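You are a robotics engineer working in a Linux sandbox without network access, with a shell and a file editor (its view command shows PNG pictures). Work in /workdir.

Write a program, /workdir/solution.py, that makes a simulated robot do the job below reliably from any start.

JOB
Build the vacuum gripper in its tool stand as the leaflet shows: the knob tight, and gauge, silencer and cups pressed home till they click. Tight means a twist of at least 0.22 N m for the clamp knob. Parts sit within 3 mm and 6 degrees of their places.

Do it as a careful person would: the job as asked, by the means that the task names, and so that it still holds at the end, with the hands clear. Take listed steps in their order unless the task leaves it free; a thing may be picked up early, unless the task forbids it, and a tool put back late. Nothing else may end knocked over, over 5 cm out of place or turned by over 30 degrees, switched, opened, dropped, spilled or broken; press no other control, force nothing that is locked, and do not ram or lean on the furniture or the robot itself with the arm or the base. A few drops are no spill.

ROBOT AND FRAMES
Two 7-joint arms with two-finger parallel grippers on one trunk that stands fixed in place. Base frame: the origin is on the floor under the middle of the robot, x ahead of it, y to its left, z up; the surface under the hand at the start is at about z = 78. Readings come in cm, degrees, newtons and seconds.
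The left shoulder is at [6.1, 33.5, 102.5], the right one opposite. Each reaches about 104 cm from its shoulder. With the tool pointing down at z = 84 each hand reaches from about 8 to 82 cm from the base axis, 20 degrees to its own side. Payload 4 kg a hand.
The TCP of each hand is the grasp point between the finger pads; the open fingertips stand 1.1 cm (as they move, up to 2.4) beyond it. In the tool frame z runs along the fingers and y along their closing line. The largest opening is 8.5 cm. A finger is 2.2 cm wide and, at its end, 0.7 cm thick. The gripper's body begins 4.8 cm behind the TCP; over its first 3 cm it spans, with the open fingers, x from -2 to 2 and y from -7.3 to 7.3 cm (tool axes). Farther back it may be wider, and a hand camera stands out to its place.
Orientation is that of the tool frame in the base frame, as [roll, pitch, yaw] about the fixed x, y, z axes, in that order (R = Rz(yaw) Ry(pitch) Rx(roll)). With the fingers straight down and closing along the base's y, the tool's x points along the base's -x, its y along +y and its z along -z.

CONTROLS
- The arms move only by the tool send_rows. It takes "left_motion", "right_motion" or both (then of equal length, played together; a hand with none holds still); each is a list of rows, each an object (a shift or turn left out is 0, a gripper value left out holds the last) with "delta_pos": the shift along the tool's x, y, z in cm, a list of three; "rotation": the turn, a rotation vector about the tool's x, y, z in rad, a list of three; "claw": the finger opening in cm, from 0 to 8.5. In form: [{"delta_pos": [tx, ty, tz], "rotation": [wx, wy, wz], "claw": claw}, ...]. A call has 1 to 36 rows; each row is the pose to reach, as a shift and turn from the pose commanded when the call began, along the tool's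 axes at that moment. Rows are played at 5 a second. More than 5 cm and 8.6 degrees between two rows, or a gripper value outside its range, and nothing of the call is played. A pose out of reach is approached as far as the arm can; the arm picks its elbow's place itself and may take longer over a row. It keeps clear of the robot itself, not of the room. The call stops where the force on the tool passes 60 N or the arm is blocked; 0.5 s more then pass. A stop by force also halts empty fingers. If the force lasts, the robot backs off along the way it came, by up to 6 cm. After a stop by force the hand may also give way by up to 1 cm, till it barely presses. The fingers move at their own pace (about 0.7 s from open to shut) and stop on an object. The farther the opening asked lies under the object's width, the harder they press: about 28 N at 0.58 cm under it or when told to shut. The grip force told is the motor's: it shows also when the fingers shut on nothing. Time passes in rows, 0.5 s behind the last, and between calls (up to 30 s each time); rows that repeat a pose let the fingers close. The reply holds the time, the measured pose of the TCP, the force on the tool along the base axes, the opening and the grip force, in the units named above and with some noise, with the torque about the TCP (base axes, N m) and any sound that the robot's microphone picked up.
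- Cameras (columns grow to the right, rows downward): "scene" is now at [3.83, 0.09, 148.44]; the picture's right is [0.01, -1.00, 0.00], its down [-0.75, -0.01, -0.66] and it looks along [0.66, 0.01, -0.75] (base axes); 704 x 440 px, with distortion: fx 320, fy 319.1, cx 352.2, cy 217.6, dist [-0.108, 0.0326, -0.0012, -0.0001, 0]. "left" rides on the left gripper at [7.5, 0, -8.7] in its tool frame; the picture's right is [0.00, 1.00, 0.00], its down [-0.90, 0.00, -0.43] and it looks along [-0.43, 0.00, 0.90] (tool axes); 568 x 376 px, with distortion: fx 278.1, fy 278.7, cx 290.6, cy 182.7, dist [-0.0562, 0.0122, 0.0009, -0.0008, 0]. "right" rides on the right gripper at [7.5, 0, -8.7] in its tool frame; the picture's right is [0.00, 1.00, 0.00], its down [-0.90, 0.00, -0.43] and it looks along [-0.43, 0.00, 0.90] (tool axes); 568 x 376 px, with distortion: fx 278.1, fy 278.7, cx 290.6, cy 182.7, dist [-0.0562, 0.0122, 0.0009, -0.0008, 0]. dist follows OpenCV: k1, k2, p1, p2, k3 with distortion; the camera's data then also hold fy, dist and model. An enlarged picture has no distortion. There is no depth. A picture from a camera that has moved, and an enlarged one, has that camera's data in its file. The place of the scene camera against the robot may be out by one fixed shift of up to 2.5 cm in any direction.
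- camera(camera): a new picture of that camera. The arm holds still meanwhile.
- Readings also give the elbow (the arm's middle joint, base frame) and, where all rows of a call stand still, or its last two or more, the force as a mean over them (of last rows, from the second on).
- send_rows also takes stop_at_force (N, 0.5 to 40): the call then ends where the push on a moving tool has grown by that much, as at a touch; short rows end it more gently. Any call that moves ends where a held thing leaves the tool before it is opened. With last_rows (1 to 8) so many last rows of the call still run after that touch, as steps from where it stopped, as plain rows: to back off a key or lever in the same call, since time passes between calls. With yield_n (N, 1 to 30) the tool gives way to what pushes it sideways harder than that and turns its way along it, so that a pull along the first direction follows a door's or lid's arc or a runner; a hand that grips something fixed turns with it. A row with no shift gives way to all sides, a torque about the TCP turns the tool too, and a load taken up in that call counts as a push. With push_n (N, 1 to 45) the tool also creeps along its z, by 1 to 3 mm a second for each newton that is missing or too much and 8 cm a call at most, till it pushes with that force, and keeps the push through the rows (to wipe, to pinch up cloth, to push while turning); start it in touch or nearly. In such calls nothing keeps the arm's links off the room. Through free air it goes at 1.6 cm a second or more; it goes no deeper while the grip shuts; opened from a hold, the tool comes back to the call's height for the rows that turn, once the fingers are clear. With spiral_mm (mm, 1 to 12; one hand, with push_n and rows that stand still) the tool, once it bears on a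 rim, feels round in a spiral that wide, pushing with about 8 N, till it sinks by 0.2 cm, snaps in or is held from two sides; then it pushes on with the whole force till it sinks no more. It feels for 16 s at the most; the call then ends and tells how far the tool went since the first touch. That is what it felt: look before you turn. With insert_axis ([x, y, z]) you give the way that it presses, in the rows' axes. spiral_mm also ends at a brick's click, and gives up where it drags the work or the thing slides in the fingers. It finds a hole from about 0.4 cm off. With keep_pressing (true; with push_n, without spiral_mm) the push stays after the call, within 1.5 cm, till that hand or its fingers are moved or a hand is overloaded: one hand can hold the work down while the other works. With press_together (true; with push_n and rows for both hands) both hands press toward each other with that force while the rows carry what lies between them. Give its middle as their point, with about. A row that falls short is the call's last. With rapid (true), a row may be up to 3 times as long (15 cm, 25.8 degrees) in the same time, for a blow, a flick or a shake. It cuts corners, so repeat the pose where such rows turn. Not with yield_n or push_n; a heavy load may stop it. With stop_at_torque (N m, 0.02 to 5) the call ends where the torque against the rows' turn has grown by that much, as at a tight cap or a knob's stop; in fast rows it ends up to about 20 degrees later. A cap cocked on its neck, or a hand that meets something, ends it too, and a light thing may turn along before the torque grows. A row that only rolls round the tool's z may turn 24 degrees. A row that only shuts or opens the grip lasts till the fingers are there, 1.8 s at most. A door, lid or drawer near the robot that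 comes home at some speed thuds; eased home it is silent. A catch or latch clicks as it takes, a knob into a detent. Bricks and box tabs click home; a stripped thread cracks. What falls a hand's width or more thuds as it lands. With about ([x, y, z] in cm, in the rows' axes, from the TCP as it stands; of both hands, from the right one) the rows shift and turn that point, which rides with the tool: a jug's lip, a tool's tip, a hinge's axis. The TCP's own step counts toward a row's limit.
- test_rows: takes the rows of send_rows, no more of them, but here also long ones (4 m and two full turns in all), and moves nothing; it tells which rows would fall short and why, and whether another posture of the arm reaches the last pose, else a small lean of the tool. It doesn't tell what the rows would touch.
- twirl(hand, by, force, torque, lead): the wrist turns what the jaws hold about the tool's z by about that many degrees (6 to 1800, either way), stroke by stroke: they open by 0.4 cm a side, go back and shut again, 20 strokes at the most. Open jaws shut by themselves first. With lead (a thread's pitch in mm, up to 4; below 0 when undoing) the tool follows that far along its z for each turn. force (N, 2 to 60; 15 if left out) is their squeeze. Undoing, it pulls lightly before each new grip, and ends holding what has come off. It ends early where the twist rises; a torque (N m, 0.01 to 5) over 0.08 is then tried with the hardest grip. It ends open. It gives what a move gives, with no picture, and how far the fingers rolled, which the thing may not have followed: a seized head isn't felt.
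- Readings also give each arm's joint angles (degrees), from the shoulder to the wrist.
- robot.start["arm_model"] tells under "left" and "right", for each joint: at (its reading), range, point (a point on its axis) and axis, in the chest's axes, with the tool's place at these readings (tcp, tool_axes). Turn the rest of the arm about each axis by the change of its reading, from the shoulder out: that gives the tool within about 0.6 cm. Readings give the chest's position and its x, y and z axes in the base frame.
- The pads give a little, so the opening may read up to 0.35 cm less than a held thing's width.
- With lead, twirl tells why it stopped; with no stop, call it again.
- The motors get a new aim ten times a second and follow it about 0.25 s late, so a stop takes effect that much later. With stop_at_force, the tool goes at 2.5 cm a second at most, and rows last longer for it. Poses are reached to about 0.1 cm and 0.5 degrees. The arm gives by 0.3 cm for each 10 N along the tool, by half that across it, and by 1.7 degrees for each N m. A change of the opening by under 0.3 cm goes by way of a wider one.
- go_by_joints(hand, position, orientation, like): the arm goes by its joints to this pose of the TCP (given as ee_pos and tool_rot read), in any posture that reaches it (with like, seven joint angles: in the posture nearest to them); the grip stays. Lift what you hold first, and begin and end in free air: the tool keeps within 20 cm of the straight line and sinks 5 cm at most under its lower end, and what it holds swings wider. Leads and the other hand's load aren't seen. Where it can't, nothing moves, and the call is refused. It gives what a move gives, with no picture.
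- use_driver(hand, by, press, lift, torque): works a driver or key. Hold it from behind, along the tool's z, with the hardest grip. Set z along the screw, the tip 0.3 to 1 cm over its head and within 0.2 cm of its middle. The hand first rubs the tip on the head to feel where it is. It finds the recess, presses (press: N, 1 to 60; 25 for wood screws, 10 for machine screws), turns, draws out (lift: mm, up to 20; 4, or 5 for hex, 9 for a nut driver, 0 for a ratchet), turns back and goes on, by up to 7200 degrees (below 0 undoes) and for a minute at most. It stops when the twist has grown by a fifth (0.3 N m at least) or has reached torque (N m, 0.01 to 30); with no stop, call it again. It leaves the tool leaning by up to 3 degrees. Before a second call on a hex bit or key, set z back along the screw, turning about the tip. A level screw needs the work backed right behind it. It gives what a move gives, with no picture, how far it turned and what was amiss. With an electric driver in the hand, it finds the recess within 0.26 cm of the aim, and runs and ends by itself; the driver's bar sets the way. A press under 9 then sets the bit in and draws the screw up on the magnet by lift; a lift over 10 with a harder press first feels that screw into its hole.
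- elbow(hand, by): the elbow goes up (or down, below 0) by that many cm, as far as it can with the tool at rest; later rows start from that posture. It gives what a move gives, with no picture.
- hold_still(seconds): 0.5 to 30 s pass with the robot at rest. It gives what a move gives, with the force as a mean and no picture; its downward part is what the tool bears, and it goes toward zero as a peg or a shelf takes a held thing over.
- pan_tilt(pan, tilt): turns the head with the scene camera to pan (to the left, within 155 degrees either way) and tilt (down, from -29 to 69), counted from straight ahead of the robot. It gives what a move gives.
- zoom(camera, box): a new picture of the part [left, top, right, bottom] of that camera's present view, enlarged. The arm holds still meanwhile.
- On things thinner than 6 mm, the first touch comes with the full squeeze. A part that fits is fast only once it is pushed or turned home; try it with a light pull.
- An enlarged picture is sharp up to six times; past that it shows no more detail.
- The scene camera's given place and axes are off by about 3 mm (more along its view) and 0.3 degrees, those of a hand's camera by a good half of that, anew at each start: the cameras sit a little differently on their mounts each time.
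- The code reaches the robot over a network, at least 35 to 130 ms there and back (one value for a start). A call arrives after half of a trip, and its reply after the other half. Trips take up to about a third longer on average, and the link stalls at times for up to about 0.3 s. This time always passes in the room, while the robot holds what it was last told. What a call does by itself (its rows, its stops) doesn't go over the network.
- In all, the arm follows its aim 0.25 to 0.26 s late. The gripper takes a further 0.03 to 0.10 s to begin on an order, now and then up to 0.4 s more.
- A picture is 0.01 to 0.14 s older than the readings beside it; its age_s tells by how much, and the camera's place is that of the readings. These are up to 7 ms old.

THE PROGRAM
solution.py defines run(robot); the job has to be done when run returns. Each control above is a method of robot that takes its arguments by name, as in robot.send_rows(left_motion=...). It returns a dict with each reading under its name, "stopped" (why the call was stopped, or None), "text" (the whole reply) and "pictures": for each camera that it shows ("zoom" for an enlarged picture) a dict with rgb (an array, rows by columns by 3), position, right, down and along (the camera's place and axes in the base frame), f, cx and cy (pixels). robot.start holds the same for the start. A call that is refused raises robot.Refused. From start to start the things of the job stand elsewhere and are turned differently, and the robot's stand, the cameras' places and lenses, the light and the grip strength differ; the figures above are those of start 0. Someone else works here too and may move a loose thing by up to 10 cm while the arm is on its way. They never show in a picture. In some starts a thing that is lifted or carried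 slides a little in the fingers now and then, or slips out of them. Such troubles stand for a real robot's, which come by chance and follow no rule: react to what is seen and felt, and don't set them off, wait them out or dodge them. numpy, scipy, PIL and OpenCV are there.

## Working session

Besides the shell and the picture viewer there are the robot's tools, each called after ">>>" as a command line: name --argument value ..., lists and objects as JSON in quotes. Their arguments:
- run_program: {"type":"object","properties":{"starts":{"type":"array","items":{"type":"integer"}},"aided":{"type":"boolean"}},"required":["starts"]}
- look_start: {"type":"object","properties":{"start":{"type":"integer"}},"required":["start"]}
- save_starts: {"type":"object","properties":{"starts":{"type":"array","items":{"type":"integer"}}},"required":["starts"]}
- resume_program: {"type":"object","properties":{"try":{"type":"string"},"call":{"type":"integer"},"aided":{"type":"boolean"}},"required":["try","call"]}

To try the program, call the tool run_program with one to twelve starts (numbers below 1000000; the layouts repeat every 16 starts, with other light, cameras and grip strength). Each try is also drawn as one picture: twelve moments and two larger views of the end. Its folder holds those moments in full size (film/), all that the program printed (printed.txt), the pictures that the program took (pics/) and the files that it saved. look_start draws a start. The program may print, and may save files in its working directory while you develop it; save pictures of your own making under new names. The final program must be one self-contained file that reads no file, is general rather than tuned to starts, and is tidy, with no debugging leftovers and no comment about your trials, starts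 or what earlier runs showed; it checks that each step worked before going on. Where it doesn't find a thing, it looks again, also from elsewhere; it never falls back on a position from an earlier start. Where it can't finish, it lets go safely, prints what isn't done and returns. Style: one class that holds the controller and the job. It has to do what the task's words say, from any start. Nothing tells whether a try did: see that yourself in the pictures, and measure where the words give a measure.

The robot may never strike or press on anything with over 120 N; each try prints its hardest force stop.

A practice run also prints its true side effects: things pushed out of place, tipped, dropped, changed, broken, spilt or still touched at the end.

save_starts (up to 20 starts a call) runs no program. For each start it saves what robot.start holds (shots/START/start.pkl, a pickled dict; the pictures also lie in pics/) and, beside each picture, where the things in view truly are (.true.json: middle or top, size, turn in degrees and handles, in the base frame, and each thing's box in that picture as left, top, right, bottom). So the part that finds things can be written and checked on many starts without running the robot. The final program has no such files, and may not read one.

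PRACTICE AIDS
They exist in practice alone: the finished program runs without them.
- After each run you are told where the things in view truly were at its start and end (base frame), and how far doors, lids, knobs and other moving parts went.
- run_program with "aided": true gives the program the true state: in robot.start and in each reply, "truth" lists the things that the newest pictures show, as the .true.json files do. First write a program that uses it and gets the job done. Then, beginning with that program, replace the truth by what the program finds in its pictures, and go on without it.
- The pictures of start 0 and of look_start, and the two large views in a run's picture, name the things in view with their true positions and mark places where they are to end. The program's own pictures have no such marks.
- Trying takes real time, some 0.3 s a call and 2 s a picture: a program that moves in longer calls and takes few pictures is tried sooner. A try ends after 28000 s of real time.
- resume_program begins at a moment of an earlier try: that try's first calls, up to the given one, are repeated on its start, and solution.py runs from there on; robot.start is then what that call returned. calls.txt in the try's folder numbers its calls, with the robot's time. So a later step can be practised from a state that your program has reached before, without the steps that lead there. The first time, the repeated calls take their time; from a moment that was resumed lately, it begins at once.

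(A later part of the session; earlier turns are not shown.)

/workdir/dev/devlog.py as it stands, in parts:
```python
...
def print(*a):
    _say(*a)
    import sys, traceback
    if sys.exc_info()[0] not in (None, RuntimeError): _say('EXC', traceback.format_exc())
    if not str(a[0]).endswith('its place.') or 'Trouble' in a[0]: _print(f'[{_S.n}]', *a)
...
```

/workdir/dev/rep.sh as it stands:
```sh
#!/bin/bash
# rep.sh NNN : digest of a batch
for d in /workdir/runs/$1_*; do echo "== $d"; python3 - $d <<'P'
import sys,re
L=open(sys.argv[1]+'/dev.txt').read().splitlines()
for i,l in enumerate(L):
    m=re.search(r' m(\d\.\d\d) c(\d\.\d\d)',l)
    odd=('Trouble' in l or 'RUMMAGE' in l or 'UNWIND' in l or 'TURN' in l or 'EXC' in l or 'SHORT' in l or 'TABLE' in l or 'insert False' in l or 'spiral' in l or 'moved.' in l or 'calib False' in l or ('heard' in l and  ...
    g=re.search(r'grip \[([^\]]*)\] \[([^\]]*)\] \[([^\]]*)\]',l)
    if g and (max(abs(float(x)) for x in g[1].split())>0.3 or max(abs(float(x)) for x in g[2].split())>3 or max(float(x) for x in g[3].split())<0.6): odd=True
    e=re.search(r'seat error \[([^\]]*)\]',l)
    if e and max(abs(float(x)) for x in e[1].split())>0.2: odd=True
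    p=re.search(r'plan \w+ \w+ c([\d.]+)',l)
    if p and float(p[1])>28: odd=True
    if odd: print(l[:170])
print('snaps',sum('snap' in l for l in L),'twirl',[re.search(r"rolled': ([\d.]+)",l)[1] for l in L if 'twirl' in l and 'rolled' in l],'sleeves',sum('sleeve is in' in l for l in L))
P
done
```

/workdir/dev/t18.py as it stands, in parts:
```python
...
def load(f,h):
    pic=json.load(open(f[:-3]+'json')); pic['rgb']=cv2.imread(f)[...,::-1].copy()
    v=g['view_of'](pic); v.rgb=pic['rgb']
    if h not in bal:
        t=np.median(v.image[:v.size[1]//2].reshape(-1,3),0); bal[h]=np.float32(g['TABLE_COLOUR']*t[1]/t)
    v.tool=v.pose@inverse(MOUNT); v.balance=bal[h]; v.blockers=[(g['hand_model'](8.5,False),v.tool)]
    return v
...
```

>>> run_program --starts '[280,281,282,284]'

```text
start 280: the program ran to its end; ended at 897 s after 469 calls; force stops 0; side effects: none; picture: runs/043_start280/film.png
truly, at the start (base frame, cm): tool stand middle [58.9, 1.6, 78.8], turned 25.0 degrees; tool flange middle [54.8, 17.3, 81.8], turned -90.0 degrees; ejector block middle [55.1, 29.8, 79.9], turned -110.0 degrees; black cross arm middle [68.3, 26.5, 80.5], turned -90.0 degrees; orange cross arm middle [61.6, 26.5, 80.5], turned -90.0 degrees; spacer sleeve middle [62.2, -29.3, 79.3], turned -149.0 degrees; spacer sleeve middle [48.2, -10.0, 78.9], turned -51.0 degrees; spacer sleeve middle [50.6, -42.1, 79.3], turned 91.0 degrees; spacer sleeve middle [60.9, -34.3, 79.3], turned 98.0 degrees; clamp knob middle [74.5, 3.7, 79.0], turned 176.0 degrees; vacuum gauge middle [67.0, -22.4, 80.4], turned 103.0 degrees; bronze silencer middle [57.1, -29.2, 80.5], turned 103.0 degrees; suction cup middle [64.3, -12.4, 79.3], turned 128.0 degrees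; suction cup middle [78.5, -20.0, 79.3], turned -42.0 degrees; suction cup middle [66.1, -34.8, 79.7], turned -127.0 degrees; suction cup middle [71.2, -29.2, 79.7], turned 101.0 degrees
truly, at the end (base frame, cm): tool stand middle [58.9, 1.6, 78.8], turned 25.0 degrees; tool flange middle [59.0, 1.6, 82.2], turned 26.0 degrees; ejector block middle [59.0, 1.6, 81.7], turned 25.0 degrees; black cross arm middle [58.9, 1.7, 84.7], turned -109.0 degrees; orange cross arm middle [58.9, 1.7, 84.7], turned 160.0 degrees; spacer sleeve middle [52.1, 4.1, 84.9], turned 41.0 degrees; spacer sleeve middle [56.7, -5.1, 84.9], turned 64.0 degrees; spacer sleeve middle [61.2, 8.6, 84.9], turned -136.0 degrees; spacer sleeve middle [65.8, -0.8, 84.9], turned 108.0 degrees; clamp knob middle [59.0, 1.6, 84.9], turned 37.0 degrees; vacuum gauge middle [53.9, -0.8, 83.6], turned 25.0 degrees; bronze silencer middle [64.0, 4.0, 83.7], turned 175.0 degrees; suction cup middle [56.6, -5.1, 87.2], turned 51.0 degrees; suction cup middle [61.2, 8.5, 87.2], turned 45.0 degrees; suction cup middle [52.1, 4.1, 87.2], turned -70.0 degrees; suction cup middle [65.7, -0.7, 87.2], turned 171.0 degrees
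[469] The vacuum gripper is built.
real 974 cpu 67 MB 255

start 281: the program ran to its end; ended at 1022 s after 526 calls; force stops 0; side effects: none; picture: runs/043_start281/film.png
truly, at the start (base frame, cm): tool stand middle [69.7, 9.8, 78.8], turned 88.0 degrees; tool flange middle [80.1, 31.1, 81.7], turned 21.0 degrees; ejector block middle [58.1, 44.7, 79.9], turned 104.0 degrees; black cross arm middle [73.3, 40.1, 80.5], turned -92.0 degrees; orange cross arm middle [66.6, 40.3, 80.5], turned -92.0 degrees; spacer sleeve middle [79.8, 6.1, 78.9], turned -121.0 degrees; spacer sleeve middle [55.5, 22.3, 78.9], turned -96.0 degrees; spacer sleeve middle [70.5, -21.5, 79.3], turned 20.0 degrees; spacer sleeve middle [61.0, -7.6, 79.3], turned 78.0 degrees; clamp knob middle [81.7, -4.7, 78.9], turned -9.0 degrees; vacuum gauge middle [75.7, -24.7, 80.4], turned -94.0 degrees; bronze silencer middle [68.7, -5.3, 79.3], turned -180.0 degrees; suction cup middle [53.0, 13.7, 79.3], turned 24.0 degrees; suction cup middle [59.8, 7.2, 79.3], turned 80.0 degrees; suction cup middle [65.5, -22.5, 79.7], turned 41.0 degrees; suction cup middle [72.6, -17.2, 79.7], turned -173.0 degrees
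truly, at the end (base frame, cm): tool stand middle [69.7, 9.8, 78.8], turned 88.0 degrees; tool flange middle [69.7, 9.8, 82.2], turned 88.0 degrees; ejector block middle [69.7, 9.7, 81.7], turned 87.0 degrees; black cross arm middle [69.7, 9.7, 84.7], turned -48.0 degrees; orange cross arm middle [69.7, 9.7, 84.7], turned 42.0 degrees; spacer sleeve middle [74.6, 4.4, 84.9], turned -138.0 degrees; spacer sleeve middle [64.9, 15.1, 84.9], turned 34.0 degrees; spacer sleeve middle [75.1, 14.5, 84.9], turned -43.0 degrees; spacer sleeve middle [64.4, 4.9, 84.9], turned -45.0 degrees; clamp knob middle [69.7, 9.8, 84.9], turned -26.0 degrees; vacuum gauge middle [69.4, 4.1, 83.6], turned 90.0 degrees; bronze silencer middle [70.0, 15.3, 83.7], turned -96.0 degrees; suction cup middle [75.0, 14.5, 87.2], turned 66.0 degrees; suction cup middle [64.8, 15.0, 87.2], turned 33.0 degrees; suction cup middle [64.3, 4.9, 87.2], turned 22.0 degrees; suction cup middle [74.6, 4.4, 87.2], turned -159.0 degrees
[237] Trouble: the vacuum gauge was not gripped.
[526] The vacuum gripper is built.
real 1060 cpu 80 MB 279

start 282: the program ran to its end; ended at 883 s after 467 calls; force stops 0; side effects: none; picture: runs/043_start282/film.png
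truly, at the start (base frame, cm): tool stand middle [69.0, 6.4, 78.8], turned 98.0 degrees; tool flange middle [47.9, 15.2, 81.4], turned 43.0 degrees; ejector block middle [58.8, 36.1, 79.9], turned -90.0 degrees; black cross arm middle [73.3, 31.5, 80.5], turned -90.0 degrees; orange cross arm middle [66.6, 31.5, 80.5], turned -90.0 degrees; spacer sleeve middle [76.3, -26.3, 79.3], turned 150.0 degrees; spacer sleeve middle [51.3, -12.4, 78.9], turned 134.0 degrees; spacer sleeve middle [60.6, -34.6, 79.3], turned -149.0 degrees; spacer sleeve middle [52.9, -29.1, 78.9], turned -47.0 degrees; clamp knob middle [57.7, 0.1, 78.9], turned 33.0 degrees; vacuum gauge middle [68.5, -24.5, 80.4], turned 119.0 degrees; bronze silencer middle [62.8, -16.6, 80.5], turned -26.0 degrees; suction cup middle [64.9, -6.9, 79.3], turned -41.0 degrees; suction cup middle [54.9, -7.3, 79.3], turned -169.0 degrees; suction cup middle [73.0, -15.3, 79.7], turned 42.0 degrees; suction cup middle [61.1, -27.3, 79.7], turned -168.0 degrees
truly, at the end (base frame, cm): tool stand middle [69.0, 6.4, 78.8], turned 98.0 degrees; tool flange middle [69.0, 6.4, 82.2], turned 98.0 degrees; ejector block middle [69.0, 6.5, 81.7], turned 99.0 degrees; black cross arm middle [69.1, 6.5, 84.7], turned 143.0 degrees; orange cross arm middle [69.1, 6.4, 84.7], turned -127.0 degrees; spacer sleeve middle [74.8, 2.2, 84.9], turned 168.0 degrees; spacer sleeve middle [63.3, 10.9, 84.9], turned -175.0 degrees; spacer sleeve middle [64.8, 0.7, 84.9], turned -127.0 degrees; spacer sleeve middle [73.4, 12.2, 84.9], turned 140.0 degrees; clamp knob middle [69.0, 6.4, 84.9], turned -98.0 degrees; vacuum gauge middle [69.9, 0.9, 83.6], turned 100.0 degrees; bronze silencer middle [68.2, 12.0, 83.7], turned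 2.0 degrees; suction cup middle [64.8, 0.7, 87.2], turned -33.0 degrees; suction cup middle [63.3, 10.8, 87.2], turned -116.0 degrees; suction cup middle [73.4, 12.2, 87.2], turned 110.0 degrees; suction cup middle [74.8, 2.2, 87.2], turned 170.0 degrees
[467] The vacuum gripper is built.
real 964 cpu 61 MB 256

start 284: the program ran to its end; ended at 949 s after 488 calls; force stops 0; side effects: none; picture: runs/043_start284/film.png
truly, at the start (base frame, cm): tool stand middle [68.0, 10.3, 78.8], turned 87.0 degrees; tool flange middle [53.4, 10.7, 81.4], turned -168.0 degrees; ejector block middle [58.8, 41.1, 79.9], turned -90.0 degrees; black cross arm middle [83.0, 36.1, 80.1], turned 120.0 degrees; orange cross arm middle [66.6, 36.5, 80.5], turned -90.0 degrees; spacer sleeve middle [60.8, -4.0, 78.9], turned 68.0 degrees; spacer sleeve middle [52.7, -14.9, 78.9], turned -125.0 degrees; spacer sleeve middle [72.4, -7.9, 79.3], turned -25.0 degrees; spacer sleeve middle [59.5, -32.8, 79.3], turned -27.0 degrees; clamp knob middle [55.1, -1.7, 78.9], turned 55.0 degrees; vacuum gauge middle [73.2, -23.7, 80.4], turned -17.0 degrees; bronze silencer middle [70.2, -14.8, 80.5], turned 57.0 degrees; suction cup middle [52.6, -21.6, 79.3], turned -94.0 degrees; suction cup middle [77.3, 0.7, 79.3], turned -3.0 degrees; suction cup middle [74.5, -14.6, 79.7], turned -95.0 degrees; suction cup middle [63.3, -18.1, 79.7], turned 34.0 degrees
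truly, at the end (base frame, cm): tool stand middle [68.0, 10.3, 78.8], turned 87.0 degrees; tool flange middle [68.0, 10.3, 82.2], turned -93.0 degrees; ejector block middle [68.0, 10.3, 81.7], turned 87.0 degrees; black cross arm middle [68.0, 10.3, 84.7], turned 132.0 degrees; orange cross arm middle [68.0, 10.3, 84.7], turned 42.0 degrees; spacer sleeve middle [63.2, 15.6, 84.9], turned 79.0 degrees; spacer sleeve middle [62.7, 5.5, 84.9], turned -129.0 degrees; spacer sleeve middle [73.4, 15.2, 84.9], turned -71.0 degrees; spacer sleeve middle [72.9, 4.9, 84.9], turned 91.0 degrees; clamp knob middle [68.0, 10.3, 84.9], turned -128.0 degrees; vacuum gauge middle [67.8, 4.8, 83.6], turned 86.0 degrees; bronze silencer middle [68.3, 15.9, 83.7], turned 69.0 degrees; suction cup middle [73.4, 15.1, 87.2], turned -82.0 degrees; suction cup middle [63.2, 15.7, 87.2], turned 9.0 degrees; suction cup middle [72.8, 4.9, 87.2], turned -125.0 degrees; suction cup middle [62.7, 5.5, 87.2], turned 61.0 degrees
[488] The vacuum gripper is built.
real 1023 cpu 67 MB 244
```

```bash
cd /workdir/dev; ./rep.sh 043 | cut -c1-150; python3 - <<'E'
import pickle,glob,numpy as np
for d in sorted(glob.glob('/workdir/runs/043*')):
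    start,log=pickle.load(open(d+'/log.pkl','rb'))
    for i,(k,a,o) in enumerate(log):
        m=[x for x in a if 'motion' in x]
        if k=='send_rows' and len(a[m[0]])==21 and a.get('stop_at_force')==8 and log[i+1][1].get('stop_at_force')==6:
            h=m[0].split('_')[0]; p=log[i+1][2]; b=log[i-1][2]
            print(d[-3:],i+1,h,'turn %.0f'%np.degrees(np.linalg.norm(a[m[0]][-1]['rotation'])),'F',b[h+'_contact_force'],o[h+'_contact_force'],'Mz',o[h+'_moment'][2],bool(o['stopped']),o.get('heard',''),'| z',b[h+'_ee_pos'][2],o[h+'_ee_pos'][2],p[h+'_ee_pos'][2],bool(p['stopped']),p.get('heard',''))
E
grep -h -A1 "TURNED" ../runs/043*/dev.txt | grep "seat error"
```

```text
== /workdir/runs/043_start280
[121 181s] send_rows {'push_n': 9, 'spiral_mm': 3} -> stopped in row 4 (left hand): it sank and bears again, or is held from two sides; the comm {'the
[169 259s] plan orange left c31.7 hold(-7.2, 0, 3.0) take [61.6 19.3 82.8] y180 lean[-0. -0.] -> TABLE [29.4 -6.2 82.4] y150 lean[0. 0.] (1.9s)
[174 267s] plan orange left c31.7 hold(-7.2, 0, 3.0) take [61.6 19.3 82.8] y-180 lean[0. 0.] -> TABLE [26.2  2.5 82.4] y70 lean[0. 0.] (2.2s)
[259 580s]   TURN 60.0
[271 600s]   TURNED True True
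[271 600s]   TURN 18.2
[282 619s]   TURNED True True
snaps 6 twirl ['790.0', '720.0', '682.0'] sleeves 4
== /workdir/runs/043_start281
[118 186s]   grip [-0.01 -0.    0.01] [ 0.  -3.1 -0.1] [0.74 0.81 0.8 ] w 0.81 28.6
[237 552s] Trouble: the vacuum gauge was not gripped.
[245 563s] plan gauge right c84.3 hold(0, 0, 3.3) take [ 73.5 -20.9  81.2] y138 lean[-27. -30.] -> TABLE [32.2  4.2 80.6] y-40 lean[-18. -48.] (0.7s)
[251 583s] plan gauge right c96.9 hold(0, 0, 3.3) take [ 73.6 -21.   81.2] y140 lean[-25. -31.] -> TABLE [32.3  0.3 80.6] y-46 lean[-23. -46.] (1.5s)
[264 609s] plan gauge right c33.8 hold(0, 0, 3.3) take [34.9 -1.6 81. ] y141 lean[29. 35.] -> seat [69.6  2.9 86. ] y-82 lean[45.  6.] (0.3s)
[270 619s] plan gauge right c34.6 hold(0, 0, 3.3) take [35.4 -1.3 80.7] y142 lean[30. 38.] -> seat [68.3  4.3 86. ] y167 lean[-10. -44.] (0.4s)
[285 645s]   TURN -74.4
[296 666s]   TURNED True True
[296 666s]   TURN -34.5
[309 693s]   TURNED True True
[330 717s] plan silencer right c83.9 hold(0, 0, 2.9) take [68.7 -7.2 80.9] y-91 lean[51. -1.] -> seat [68.4 15.4 85.6] y-4 lean[ -3. -40.] (0.5s)
[337 736s] plan silencer right c77.5 hold(0, 0, 2.9) take [68.7 -7.3 81. ] y-90 lean[53.  0.] -> seat [68.4 15.2 85.5] y3 lean[  2. -40.] (0.5s)
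snaps 6 twirl ['800.0', '800.0', '588.0'] sleeves 4
== /workdir/runs/043_start282
[164 244s] plan orange left c29.5 hold(-7.2, 0, 3.0) take [66.5 38.8 82.8] y180 lean[-0. -1.] -> TABLE [49.2 -0.  82.4] y90 lean[0. 0.] (3.6s)
[239 545s]   TURN -92.0
[244 554s] heard pop
[250 565s]   TURNED True True
[250 565s]   TURN -29.7
[261 583s]   TURNED True True
[347 709s] plan sleeve right c26.9 hold(0, 0, 1.0) take [ 52.3 -29.2  80.9] y-178 lean[-0. -0.] -> TABLE [42.1 -0.6 80.8] y-80 lean[0. 0.] (2.8s)
snaps 7 twirl ['770.0', '720.0', '682.0'] sleeves 4
== /workdir/runs/043_start284
[238 545s]   TURN -175.8
[251 572s]   TURNED True True
[251 572s]   TURN -130.9
[262 598s]   TURNED True True
[262 598s]   TURN -83.0
[273 619s]   TURNED True True
[273 619s]   TURN -37.5
[284 639s]   TURNED True True
[284 639s]   TURN -8.3
[295 658s]   TURNED True True
[434 867s]   grip [ 0.03  0.05 -0.12] [-7.8 -0.   0.3] [0.66 0.76 0.84 0.6  0.81 0.8  0.62] w 3.2 32.5
snaps 6 twirl ['770.0', '720.0', '681.0'] sleeves 4
280 265 right turn 60 F [-1.0, 1.7, -0.1] [-2.2, 0.8, 1.4] Mz -0.1 False  | z 86.49 86.47 86.5 True 
280 276 right turn 18 F [-0.4, 0.0, -0.2] [-1.9, -1.4, 2.8] Mz -0.01 False  | z 86.63 86.63 86.63 True 
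281 290 right turn 74 F [0.3, 0.7, -0.3] [-0.7, -0.1, 0.7] Mz 0.01 False  | z 86.55 86.54 86.53 True 
281 303 left turn 35 F [0.6, 1.5, 0.3] [-1.8, -0.9, 0.7] Mz 0.07 False  | z 86.51 86.53 86.53 True 
282 244 right turn 92 F [0.9, 0.1, 0.1] [-1.3, -2.2, 3.4] Mz 0.0 False pop | z 86.46 86.57 86.48 True snap
282 255 right turn 30 F [-0.6, 0.5, 0.6] [-0.2, -0.6, 0.5] Mz 0.05 False  | z 86.62 86.63 86.62 True 
284 245 left turn 120 F [-1.3, 1.4, 0.8] [-2.1, -2.7, 0.9] Mz 0.07 False  | z 86.54 86.54 86.56 True 
284 256 left turn 120 F [-0.1, -0.1, -0.2] [-2.0, -0.5, 1.6] Mz 0.05 False  | z 86.47 86.48 86.42 True 
284 267 left turn 83 F [0.5, 0.0, 0.6] [-2.1, 0.1, 2.5] Mz 0.06 False  | z 86.54 86.53 86.53 True 
284 278 left turn 38 F [-0.7, -0.9, 0.2] [-2.9, -2.5, 0.8] Mz 0.06 False  | z 86.52 86.55 86.53 True 
284 289 left turn 8 F [-0.7, 0.6, 0.6] [-0.8, 0.3, 0.4] Mz 0.07 False  | z 86.53 86.53 86.53 True 
[271 600s]   seat error [0.01 0.02 0.11] y-18.2 t0.0
[282 619s]   seat error [0.01 0.02 0.11] y0.1 t0.0
[296 666s]   seat error [ 0.01 -0.01  0.09] y34.5 t0.0
[309 693s]   seat error [-0.   -0.02  0.13] y1.7 t0.0
[250 565s]   seat error [0.01 0.01 0.05] y29.7 t0.0
[261 583s]   seat error [-0.   -0.    0.09] y2.5 t0.0
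[251 572s]   seat error [-0.02  0.02  0.14] y130.9 t0.0
[262 598s]   seat error [-0.03  0.03  0.14] y83.0 t0.0
[273 619s]   seat error [ 0.01 -0.    0.02] y37.5 t0.0
[284 639s]   seat error [-0.03  0.    0.14] y8.3 t0.0
[295 658s]   seat error [-0.01  0.01  0.1 ] y-2.1 t0.0
```

```bash
cd /workdir/dev; ls; cat mk.sh
```

```text
askew.py
base0.py
cache
devlog.py
e1.py
e10.py
e11.py
e12.py
e13.py
e14.py
e15.py
e16.py
e17.py
e18.py
e2.py
e3.py
e4.py
e5.py
e6.py
e7.py
e8.py
e9.py
ed.py
ex.py
lean_knob.py
lint.py
lv.py
lying.pkl
mk.sh
mkst.py
old
p0_head.py
p1_shapes.py
p2_parts.py
p2b_table.py
p3_fit.py
p4_stereo.py
p4b_find.py
p5_arm.py
p6_class.py
probe.py
rep.sh
res262.py
seg.sh
stop_after_survey.py
stop_at_trouble.py
t1.py
t10.py
t11.py
t12.py
t13.py
t14.py
t15.py
t16.py
t17.py
t18.py
t19.py
t2.py
t20.py
t21.py
t22.py
t23.py
t24.py
t25.py
t26.py
t27.py
t28.py
t29.py
t3.py
t30.py
t31.py
t32.py
t33.py
t34.py
t35.py
t36.py
t37.py
t38.py
t39.py
t4.py
t40.py
t41.py
t42.py
t43.py
t44.py
t45.py
t46.py
t47.py
t48.py
t49.py
t5.py
t50.py
t51.py
t52.py
t53.py
t54.py
t55.py
t56.py
t57.py
t58.py
t59.py
t6.py
t60.py
t61.py
t62.py
t63.py
t64.py
t65.py
t66.py
t67.py
t68.py
t7.py
t8.py
t9.py
util.py
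#!/bin/bash
# mk.sh [final] : build solution.py
cd /workdir/dev
cat p0_head.py p1_shapes.py p2_parts.py p2b_table.py p3_fit.py p4_stereo.py p4b_find.py p5_arm.py p6_class.py > /tmp/final.py
if [ "$1" = final ]; then cp /tmp/final.py ../solution.py; else cat /tmp/final.py devlog.py $1 > ../solution.py; fi
python3 -c "exec(open('/workdir/solution.py').read())" && wc -l ../solution.py
ctx3: job layer in dev/p6_class.py; dev/mk.sh [final|extra.py] builds solution.py (dev build appends devlog.py -> runs/*/dev.txt, log.pkl).
ctx4: dev/lv.py: RV(g,run).view(call) rebuilds views of a logged run (pics are numbered differently from calls; mapped by order); sheet() montage.
BATCH of 12 FAILED (10x 'simulator could not run', 1 oom): all run at once in this sandbox -> use <=4-5 starts per call; keep compute gaps short. starts used: 112,114-116,118-120,122-125,127 (124 built)
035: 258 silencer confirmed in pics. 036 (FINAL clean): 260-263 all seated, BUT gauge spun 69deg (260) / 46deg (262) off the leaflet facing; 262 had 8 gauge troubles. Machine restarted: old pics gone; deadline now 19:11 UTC
ctx11: solution.py = DEV build again (rerun 262/260); clean copy in old/final1
037 (dev): 262,260 rerun both built; troubles differ per try -> use resume_program on 036_start262 to see
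ctx11: solution.py may be a PROBE (dev/probe.py) -> rebuild with dev/mk.sh
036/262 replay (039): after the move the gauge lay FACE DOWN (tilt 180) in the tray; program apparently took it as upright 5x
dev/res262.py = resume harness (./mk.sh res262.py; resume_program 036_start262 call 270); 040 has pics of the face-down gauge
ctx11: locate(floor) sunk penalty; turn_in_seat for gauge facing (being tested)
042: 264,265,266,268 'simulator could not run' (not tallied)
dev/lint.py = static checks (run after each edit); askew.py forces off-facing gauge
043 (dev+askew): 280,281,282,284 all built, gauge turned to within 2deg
```

```bash
cd /workdir/dev; wc -l p*.py; cat p6_class.py | sed -n 1,420p
```

```text
    85 p0_head.py
   133 p1_shapes.py
    84 p2_parts.py
    63 p2b_table.py
   148 p3_fit.py
    93 p4_stereo.py
   290 p4b_find.py
   130 p5_arm.py
   874 p6_class.py
    11 probe.py
  1911 total
# ------------------------------------------------------------------------------------- the job

LEVEL_SLACK = (0.1, 0.1, 0.002, 0.01, 0.01, 1)  # how far a built part may be off its last measured pose
TALL = 12  # what stands higher above the table than this is no part of the job
SURE, FAINT = 1.0, 0.68  # a sighting's score above which it is seldom false, and below which it is seldom true
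# Where the table is looked over; for a further search also with what turn of the hand and least score.
MIDDLE, SCAN_RANGE = (54, 0, 0), ((44, -44), (78, 44))
STATIONS = ((46, 30), (72, 30), (72, 0), (46, 0), (46, -30), (72, -30))
LOOKOUTS = ([(x, y, 50, 0.85) for x, y in STATIONS]
            + [(x, y, 110, 0.72) for y in (44, 15, -15, -44) for x in (34, 56, 76)])


class GripperBuilder:
    """Drives the two arms through the job. A step that does not work out raises RuntimeError."""

    def __init__(self, robot):
        self.robot = robot
        self.state = robot.start
        self.hands = []
        for name in SIDE:
            shoulder = np.add(self.state['chest position'], self.state['arm_model'][name]['point'][1])
            hand = Bag(name=name, shoulder=shoulder, mount=MOUNT, balance=None, offsets=[], parked=False,
                       samples=1, width=8.5, load=None)
            hand.aim = self.tool(hand)
            self.hands.append(hand)
        self.floor = 78.0
        self.things = []
        self.built = {}
        self.seats = [Bag(part=part, host=host, offset=offset, thing=None)
                      for part in LEAFLET for host, offset in part.seats]
        self.clutter = np.zeros((0, 6))  # raised points of no known thing, each with the line that it was seen along
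        self.trays = []
        self.overviews = {}
        self.lookouts = list(LOOKOUTS)
        self.losses = []
        self.mirages = []
        self.rummaged = []
        self.failed_poses = []
        self.trail = [np.array(STATIONS[0])]
        self.heard = ''

    # ---- readings and moves

    def ask(self, control, **arguments):
        try:
            reply = getattr(self.robot, control)(**arguments)
        except self.robot.Refused as refusal:
            raise RuntimeError(f'{control} was refused: {refusal}') from None
        self.heard += str(reply.get('heard', ''))
        if 'left_ee_pos' in reply:
            self.state = reply
        return reply

    def reading(self, hand, name):
        return np.array(self.state[f'{hand.name}_{name}'], float)

    def tool(self, hand):
        turn = Rotation.from_euler('xyz', self.reading(hand, 'tool_rot'), degrees=True)
        return pose(self.reading(hand, 'ee_pos'), turn.as_rotvec(degrees=True))

    def resync(self, hand):
        """Estimates the commanded pose from the measured one and from how far the arm gives."""
        tool = self.tool(hand)
        force = self.reading(hand, 'contact_force') @ tool[:3, :3]
        give = -force * [0.015, 0.015, 0.038] if np.linalg.norm(force) > 3 else np.zeros(3)
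        hand.aim, hand.samples = tool @ pose(give), 0

    def play(self, hand, poses, width=None, **options):
        """Sends the poses as rows. Gives the reason if the call was stopped."""
        poses, stopped = list(poses), None
        while poses and not stopped:
            rows = rows_of(hand.aim, poses[:36])
            count = next((i for i, r in enumerate(rows) if np.linalg.norm(r['rotation']) > 2.9), len(rows))
            if width is not None:
                hand.width = rows[0]['claw'] = float(np.clip(width, 0, 8.5))
            stopped = self.ask('send_rows', **{f'{hand.name}_motion': rows[:count]}, **options)['stopped']
            hand.aim, poses = poses[count - 1], poses[count:]
            error = inverse(hand.aim) @ self.tool(hand)
            astray = np.linalg.norm(error[:3, 3]) > 0.5 or np.linalg.norm(turn_of(error)) > 1.5
            if stopped or astray or 'push_n' in options:
                self.resync(hand)
            elif np.linalg.norm(self.reading(hand, 'contact_force')) < 3:
                hand.samples = min(hand.samples + 1, 6)
                hand.aim = hand.aim @ pose(error[:3, 3] / hand.samples, turn_of(error) / hand.samples)
            if hand.load and not hand.width and self.reading(hand, 'width') < hand.load.hold.width / 2:
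                thing, hand.load = hand.load.thing, None
                self.forget(thing)
                self.trail.append(self.tool(hand)[:2, 3])
                raise RuntimeError(f'the {thing.part.name} slipped out of the fingers')
        return stopped

    def move(self, hand, goal, step=4.5, width=None, **options):
        return self.play(hand, between(hand.aim, goal, step) + [goal], width, **options)

    def set_fingers(self, hand, width):
        self.play(hand, [hand.aim], width)

    def can_follow(self, hand, poses):
        """Asks the robot whether the arm can pass through these poses."""
        picks = np.unique(np.linspace(0, len(poses) - 1, min(len(poses), 30)).round().astype(int))
        reply = self.ask('test_rows', **{f'{hand.name}_motion': rows_of(hand.aim, [poses[i] for i in picks])})
        return 'fall short' not in reply['text']

    def go_by_joints(self, hand, goal):
        """Brings the arm through free air to the goal, in its plain posture with the elbow up."""
        arm, azimuth = posture(hand, goal), bearing(hand, goal[:3, 3])
        self.ask('go_by_joints', hand=hand.name, position=goal[:3, 3].tolist(),
                 orientation=Rotation.from_matrix(goal[:3, :3]).as_euler('xyz', degrees=True).tolist(),
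                 like=[float(a) for a in (-SIDE[hand.name] * azimuth, 20, 0, 80, 0, arm.bend, arm.roll)])
        self.resync(hand)

    # ---- travel

    def off_rims(self, points):
        """These points, but for those on the trays' rims."""
        for tray in self.trays:
            points = points[(np.abs(off_rim(tray, points)) > 0.7) | (points[:, 2] > self.floor + 2.2)]
        return points

    def obstacles(self, left_out=None):
        """Points on everything that stands on the table."""
        skins = [carry(t.pose, t.model.skin) for t in self.things if t is not left_out]
        return np.vstack([self.off_rims(self.clutter[:, :3])] + [rim_of(tray) for tray in self.trays] + skins)

    def room(self, hand, tool, width, points, limit):
        """How far the hand and its load are from the points and from things of usual height, up to the limit."""
        bodies = [(hand_model(round(width, 1)), tool)]
        if hand.load:
            bodies.append((hand.load.thing.model, tool @ hand.load.grip))
        return min(min(gap(model, place, points, limit), carry(place, model.corners)[:, 2].min() - self.floor - 3.6)
                   for model, place in bodies)

    def route(self, hand, goal, height, pull):
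        """Up to the height, back by pull, across with the turn that keeps the last joint in its range,
        and down to the goal. Gives the rising, the level and the sinking poses."""
        tops = [shifted(p, (0, 0, height - p[2, 3])) for p in (hand.aim, goal)]
        a, d = [within_reach(hand, p) for p in tops]
        b, c = [within_reach(hand, shifted(p, (-np.clip(p[0, 3] - 45, 0, pull), 0, 0))) for p in tops]
        rolls = np.r_[self.reading(hand, 'joint angles')[6], posture(hand, [b] + between(b, c) + [goal]).roll]
        laps = SIDE[hand.name] * round(np.unwrap(rolls, period=360)[-1] / 360)
        across = [within_reach(hand, p) for p in between(b, c, 4.2, laps)]
        level = [p for u, v in zip([b] + across, across) for p in between(u, v, 4.9)]
        return between(hand.aim, a, 3), between(a, b) + level + between(c, d), between(d, goal, 3)

    def travel(self, hand, goal, width=None):
        """Goes to the goal, with the other hand out of the way."""
        for other in self.hands:
            if other is not hand:
                self.park(other)
        hand.parked = False
        self.follow(hand, goal, width)

    def way_to(self, hand, goal, width):
        """The lowest way to the goal that leaves room all round; None if the arm cannot follow it."""
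        points, ways, wanted = self.obstacles(hand.load and hand.load.thing), [], 1.4
        opening = max(float(self.reading(hand, 'width')), width or 0)
        for rise, pull in ((0, 0), (2, 0), (4, 0), (7, 0), (4, 14), (8, 14), (12, 0), (12, 20), (18, 25)):
            up, level, down = self.route(hand, goal, max(hand.aim[2, 3], goal[2, 3]) + rise, pull)
            probes = [p for a, b in zip(up[-1:] + level, level) for p in between(a, b, 2.3)]
            room = min(self.room(hand, p, opening, points, wanted) for p in probes)
            ways.append((room - 0.03 * len(ways), up + level + down + [goal]))
            if room >= wanted:
                break
        poses = max(ways, key=lambda way: way[0])[1]
        return poses if self.can_follow(hand, poses) else None

    def follow(self, hand, goal, width):
        """Goes to the goal. The arm's posture is put right first if it is odd, or if it bars the way."""
        if abs((self.reading(hand, 'elbow') - hand.shoulder) @ posture(hand, hand.aim).normal) > 7:
            self.ask('elbow', hand=hand.name, by=25)
        joints = self.reading(hand, 'joint angles')
        poses = joints[5] > 0 and abs(joints[4]) < 100 and self.way_to(hand, goal, width)
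        if not poses:
            self.unwind(hand)
            poses = self.way_to(hand, goal, width)
        if not poses or self.play(hand, poses, width) or np.linalg.norm(self.tool(hand)[:3, 3] - goal[:3, 3]) > 1.2:
            self.failed_poses.append(goal)
            raise RuntimeError(f'the {hand.name} hand did not get to {goal[:3, 3].round()}')

    def unwind(self, hand):
        """Raises the hand, draws it back from the far side of the table, and gives the arm its plain posture."""
        for height, back in ((15, 0), (24, ramp(hand.aim[0, 3] - 55))):
            rise = ramp(self.floor + height - hand.aim[2, 3])
            self.move(hand, within_reach(hand, shifted(hand.aim, (-back, 0, rise))), 3)
        self.go_by_joints(hand, hand_pose((44, 30 * SIDE[hand.name], self.floor + 26), 160 * SIDE[hand.name]))

    def park(self, hand):
        """Takes the hand to its own side, out of the other one's way."""
        if not hand.parked:
            side = SIDE[hand.name]
            yaw = side * np.clip(205 - self.reading(hand, 'joint angles')[6], 70, 340)
            self.follow(hand, hand_pose((38, 47 * side, self.floor + 23), yaw), None)
            hand.parked = True

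    # ---- looking

    def look(self, hand, at=None, radius=None):
        """An enlarged picture by the hand's camera: of a ball around a point, or of all above the fingers.
        The tool's place in it is the mean of the last reading and of what the camera's own data give."""
        camera = self.robot.start['pictures'][hand.name]
        size, tool = np.array(camera['rgb'].shape[1::-1]), self.tool(hand)
        middle, half = size * [0.5, 0.4], size * 0.4
        if radius:
            local = carry(inverse(tool @ hand.mount), at)
            half = size / 2 * np.clip(2 * camera['f'] * radius / local[2] / size[1], 1 / 6, 1)
            middle = np.clip([camera['cx'], camera['cy']] + camera['f'] * local[:2] / local[2], half, size - half)
        reply = self.ask('zoom', camera=hand.name, box=np.r_[middle - half, middle + half].tolist())
        view = view_of(reply['pictures']['zoom'])
        if hand.balance is None and not radius:
            table = np.median(view.image[:view.size[1] // 2].reshape(-1, 3), 0)
            hand.balance = np.float32(TABLE_COLOUR * table[1] / table)
        pictured = view.pose @ inverse(MOUNT)
        hand.offsets.append(pictured[:3, 3] - tool[:3, 3])
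        tool = shifted(pictured, -(hand.offsets[-1] + np.median(hand.offsets, 0)) / 2)
        view.tool, view.pose, view.balance = tool, tool @ hand.mount, hand.balance
        view.blockers = [(hand_model(round(float(self.reading(hand, 'width')), 1), False), tool)]
        return view

    def blockers(self, thing):
        """The other things near enough to hide some of this one."""
        return [(t.model, t.pose) for t in self.things if t is not thing
                and np.linalg.norm(t.pose[:3, 3] - thing.pose[:3, 3]) < t.model.radius + thing.model.radius + 5]

    def views_over(self, at, turn, radius=None):
        """Three pictures from high above a point: of a ball around it, or of the table."""
        hand, (x, y) = self.nearer_hand(at), np.clip(at[:2], *SCAN_RANGE)
        side, turn, views = SIDE[hand.name], min(turn, 250 - 2.5 * x), []
        centre = pose((x, y, self.floor), (0, 0, side * (ramp(side * bearing(hand, (x, y)) + 20) + turn)))
        for offset in ((-16, 5 * side, 33), (-16, -5 * side, 33), (-11, 0, 33)):
            goal = within_reach(hand, centre @ hand_pose(offset, 0, (0, -12, 0)))
            self.move(hand, goal) if views else self.travel(hand, goal, 8.5)
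            views.insert(0, self.look(hand, at, radius))
        return views

    def scan(self, x, y, turn=0):
        """Pictures of the table around a point, and the relief that they show."""
        views = self.views_over((x, y), turn)
        for view in views:
            view.free = free_pixels(view)
        points, at = relief(views[0], views[1:], self.floor), np.clip((x, y), *SCAN_RANGE)
        self.overviews[tuple(np.rint(at / 10))] = Bag(**{**vars(views[0]), 'slopes': None, 'tints': None})
        station = Bag(at=at, turn=turn, views=views, points=points[points[:, 2] > self.floor + 0.7])
        stale = in_core(station, self.clutter) & (self.clutter[:, 2] < self.floor + 7)
        rays = unit(station.points - views[0].pose[:3, 3])
        self.clutter = np.vstack([self.clutter[~stale], np.c_[station.points, rays]])
        self.trays = station.trays = trays_among(self.clutter[:, :3], self.floor)
        return station

    def digest(self, station, parts, least=0.95, lying=None):
        """Seeks these parts in a scan, one small kind also on its side."""
        chart = chart_of(station, self.floor)
        self.remap(station, [thing for part in parts for thing in sightings(chart, part, FAINT, part is lying)], least)

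    def remap(self, station, fresh, least):
        """Brings the map up to date with a scan and the things freshly sighted in it. Near a place where such
        a part was lost, less than the least score will do."""
        known = [t for t in self.things if t.seat or t.fast or not in_core(station, t.pose[:3, 3])
                 or agreement(t.model, t.pose, station.views, self.blockers(t), 0.1) > 0.45]
        for thing in fresh:
            thing.score -= self.doubt(thing)
        self.things = []
        for thing in sorted(known + fresh, key=lambda t: -t.score - 9 * t.fast):
            if any(thing is t for t in fresh):
                alike = [(t.model, t.pose) for t in self.things if t.part.colour == thing.part.colour and t.part.seats]
                likely = any(part is thing.part and np.linalg.norm(at - thing.pose[:2, 3]) < 15
                             for part, at in self.losses)
                if (thing.score < (FAINT if likely else least)
                        or colour_share(thing.model, thing.pose, station.views, thing.model.coats, alike, 5) < 0.2):
                    continue
            if thing.seat or not any(overlap(thing, t) or overlap(t, thing) for t in self.things):
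                self.things.append(thing)
                self.unclutter(thing)

    def rummage(self, part, station):
        """Looks closely at the nearest heaps in a scan that nothing on the map explains, at each one twice at
        the most. The part may have fallen there in any way."""
        points = self.off_rims(station.points)
        points = points[(points[:, 2] < self.floor + 9) & (np.linalg.norm(points[:, :2] - station.at, axis=1) < 22)]
        for thing in self.things:
            if thing.score > SURE:
                points = points[distance(thing.model, carry(inverse(thing.pose), points)) > 0.45]
        found = [heap for heap in heaps(part, station.views[0], points)
                 if sum(np.linalg.norm(at - heap[:3, 3]) < 2.5 for at in self.rummaged) < 2]
        for heap in sorted(found, key=lambda heap: np.linalg.norm(heap[:2, 3] - station.at))[:3]:
            if self.missing(part):
                self.rummaged.append(heap[:3, 3])
                views = self.views_over(heap[:3, 3], station.turn, part.model.radius + 2.5)
                sure = [(t.model, t.pose) for t in self.things if t.score > SURE]
                place, match = tumbled(part, heap, views, sure, self.floor)
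                if match > 0.65:
                    self.remap(station, [thing_of(part, place, 0.8 + match)], SURE)

    def dismiss(self, thing):
        """Takes a sighting that was not borne out off the map, and doubts its like from then on."""
        self.mirages.append((thing.part, carry(thing.pose, thing.model.middle)))
        self.forget(thing)

    def doubt(self, thing):
        """Grows with each close look that has shown no such part at this place."""
        middle = carry(thing.pose, thing.model.middle)
        return 0.25 * sum(part is thing.part and np.linalg.norm(at - middle) < 2 for part, at in self.mirages)

    def unclutter(self, thing):
        """Drops the points that show this thing, also those whose depth was misjudged."""
        back = inverse(thing.pose)
        points, rays = carry(back, self.clutter[:, :3]), self.clutter[:, 3:] @ back[:3, :3].T
        near = np.linalg.norm(points - thing.model.middle, axis=1) < thing.model.radius + 3
        near[near] = np.any([distance(thing.model, points[near] + along * rays[near]) < 0.4
                             for along in np.arange(-2.5, 2.6, 0.5)], 0)
        self.clutter = self.clutter[~near]

    def forget(self, thing):
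        self.things = [t for t in self.things if t is not thing]

    def nearer_hand(self, at):
        """The free hand for a job at this point; one that is already out is preferred."""
        free = [hand for hand in self.hands if not hand.load]
        return min(free, key=lambda hand: np.linalg.norm(hand.shoulder[:2] - at[:2]) + 8 * hand.parked)

    def survey(self):
        """Finds the stand, gauges the cameras on it, and maps the parts."""
        for hand in self.hands:
            self.go_by_joints(hand, hand_pose((38, 47 * SIDE[hand.name], self.floor + 26), 70 * SIDE[hand.name]))
            hand.parked = True
        x, y, turn = MIDDLE
        for lookout in LOOKOUTS:
            self.digest(self.scan(x, y, turn), [STAND], 0.8)
            x, y, turn, _ = lookout
            if self.things:
                stand = self.things[0]
                if self.calibrate(stand):
                    break
                self.dismiss(stand)
                x, y = stand.pose[:2, 3]
        else:
            raise RuntimeError('the tool stand was not found')
        stand.seat, stand.score = True, np.inf
        self.things, self.built, self.overviews, self.clutter = [stand], {'stand': stand}, {}, self.clutter[:0]
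        for x, y in STATIONS:
            self.digest(self.scan(x, y), LEAFLET)

    def calibrate(self, stand):
        """Measures the stand and each camera's mount by views from all round, and the stand's height by touch.
        Tells whether all the views show the stand as it should be."""
        hands = sorted(self.hands, key=lambda h: np.linalg.norm(h.shoulder - stand.pose[:3, 3]))
        for hand in hands:
            views = self.views_round(hand, stand)
            for rise in (1.0, 0.002) if hand is hands[0] else (0.002,):
                place, mount = fit_mount(stand.model, upright(stand.pose, self.floor), views, rise)
                match, reversed_match = [agreement(stand.model, place @ spin(a), views) for a in STAND.facings]
                if match < max(0.72, reversed_match):
                    return False
                stand.pose, hand.mount = place, mount
                if rise == 1.0:
                    self.feel_floor(hand, stand)
        return True

    def views_round(self, hand, stand):
        top, points, views = carry(stand.pose, (0, 0, 1.6)), self.obstacles(), []
        for turn, pitch, away in ((30, -15, 28), (70, 0, 19), (160, 0, 19), (250, 0, 19), (250, 15, 30)):
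            tool = hand_pose((0, 0, 0), bearing(hand, top) + SIDE[hand.name] * turn) @ pose(turn=(0, pitch, 0))
            goals = [within_reach(hand, shifted(tool, top - carry(tool @ MOUNT, (0, 0, away + more))), top)
                     for more in (0, 4, 8, 12)]
            self.travel(hand, max(goals, key=lambda goal: self.room(hand, goal, 8.5, points, 2.5)))
            views.append(self.look(hand, top, 8.5))
        return views

    def feel_floor(self, hand, stand):
        """Touches the top of the stand with the shut fingers, to learn the height of the table."""
        spots = carry(stand.pose, [(-5.5, 0.5, 1.6), (5.5, 0.5, 1.6)])
        spot = min(spots, key=lambda p: np.linalg.norm(p - hand.shoulder))
        tool = within_reach(hand, hand_pose(spot + 10 * UP, hand_terms(hand.aim)[3]), spot)
        self.travel(hand, tool, 0)
        tips = corners((-1.12, 1.12), (-0.7, 0.7), (fingertip(0),))
        drop = carry(tool, tips)[:, 2].min() - spot[2]
        if self.move(hand, shifted(tool, -(drop + 0.8) * UP), 0.4, stop_at_force=4):
            self.move(hand, shifted(hand.aim, -0.15 * UP))
            felt = carry(self.tool(hand), tips)[:, 2].min() - 1.6
        else:
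            felt = np.inf
        self.floor = felt if abs(felt - stand.pose[2, 3]) < 0.5 else stand.pose[2, 3]
        self.move(hand, tool)

    def search(self, part):
        """Goes on looking the table over, from other sides and farther out, till such a part is found."""
        while not self.loose(part):
            if not self.lookouts:
                raise RuntimeError(f'no {part.name} was found')
            x, y, turn, least = self.lookouts.pop(0)
            self.seek(part, self.scan(x, y, turn), least)

    def seek(self, part, station, least=0.95):
        """Takes in a scan. A part that is still missing is sought more closely if it may have fallen, or if
        plain looking has not found it."""
        if np.abs(station.at - self.built['stand'].pose[:2, 3]).max() < 20:
            self.follow_stand(station)
        self.digest(station, self.wanted(), least, None if part.model.long else part)
        if self.missing(part) and (least < 0.8 or any(lost is part for lost, _ in self.losses)):
            self.rummage(part, station)

    def follow_stand(self, station):
        """If the scan shows that the stand has been moved, moves it on the map with all that is built on it."""
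        stand, work = self.built['stand'], [thing for thing in self.things if thing.seat]
        before = agreement(stand.model, stand.pose, station.views, self.blockers(stand), 0.05)
        for seen in sightings(chart_of(station, self.floor), STAND, 0.7) if before < 0.6 else ():
            change = upright(seen.pose, self.floor) @ inverse(stand.pose)
            blockers = [(thing.model, change @ thing.pose) for thing in work if thing is not stand]
            place, match = fit(stand.model, change @ stand.pose, station.views, LEVEL_SLACK, blockers)
            if match > max(before + 0.15, 0.6):
                change = upright(place, self.floor) @ inverse(stand.pose)
                for thing in work:
                    thing.pose = change @ thing.pose
                print('The tool stand has been moved.')
                break
        for thing in work:
            self.unclutter(thing)

    def measure(self, hand, thing):
        """Measures the thing, and the seats that it is close to, in two close views. Tells whether it is there."""
        at, radius = carry(thing.pose, thing.model.middle), max(thing.model.radius + 1.2, 3.8)
```

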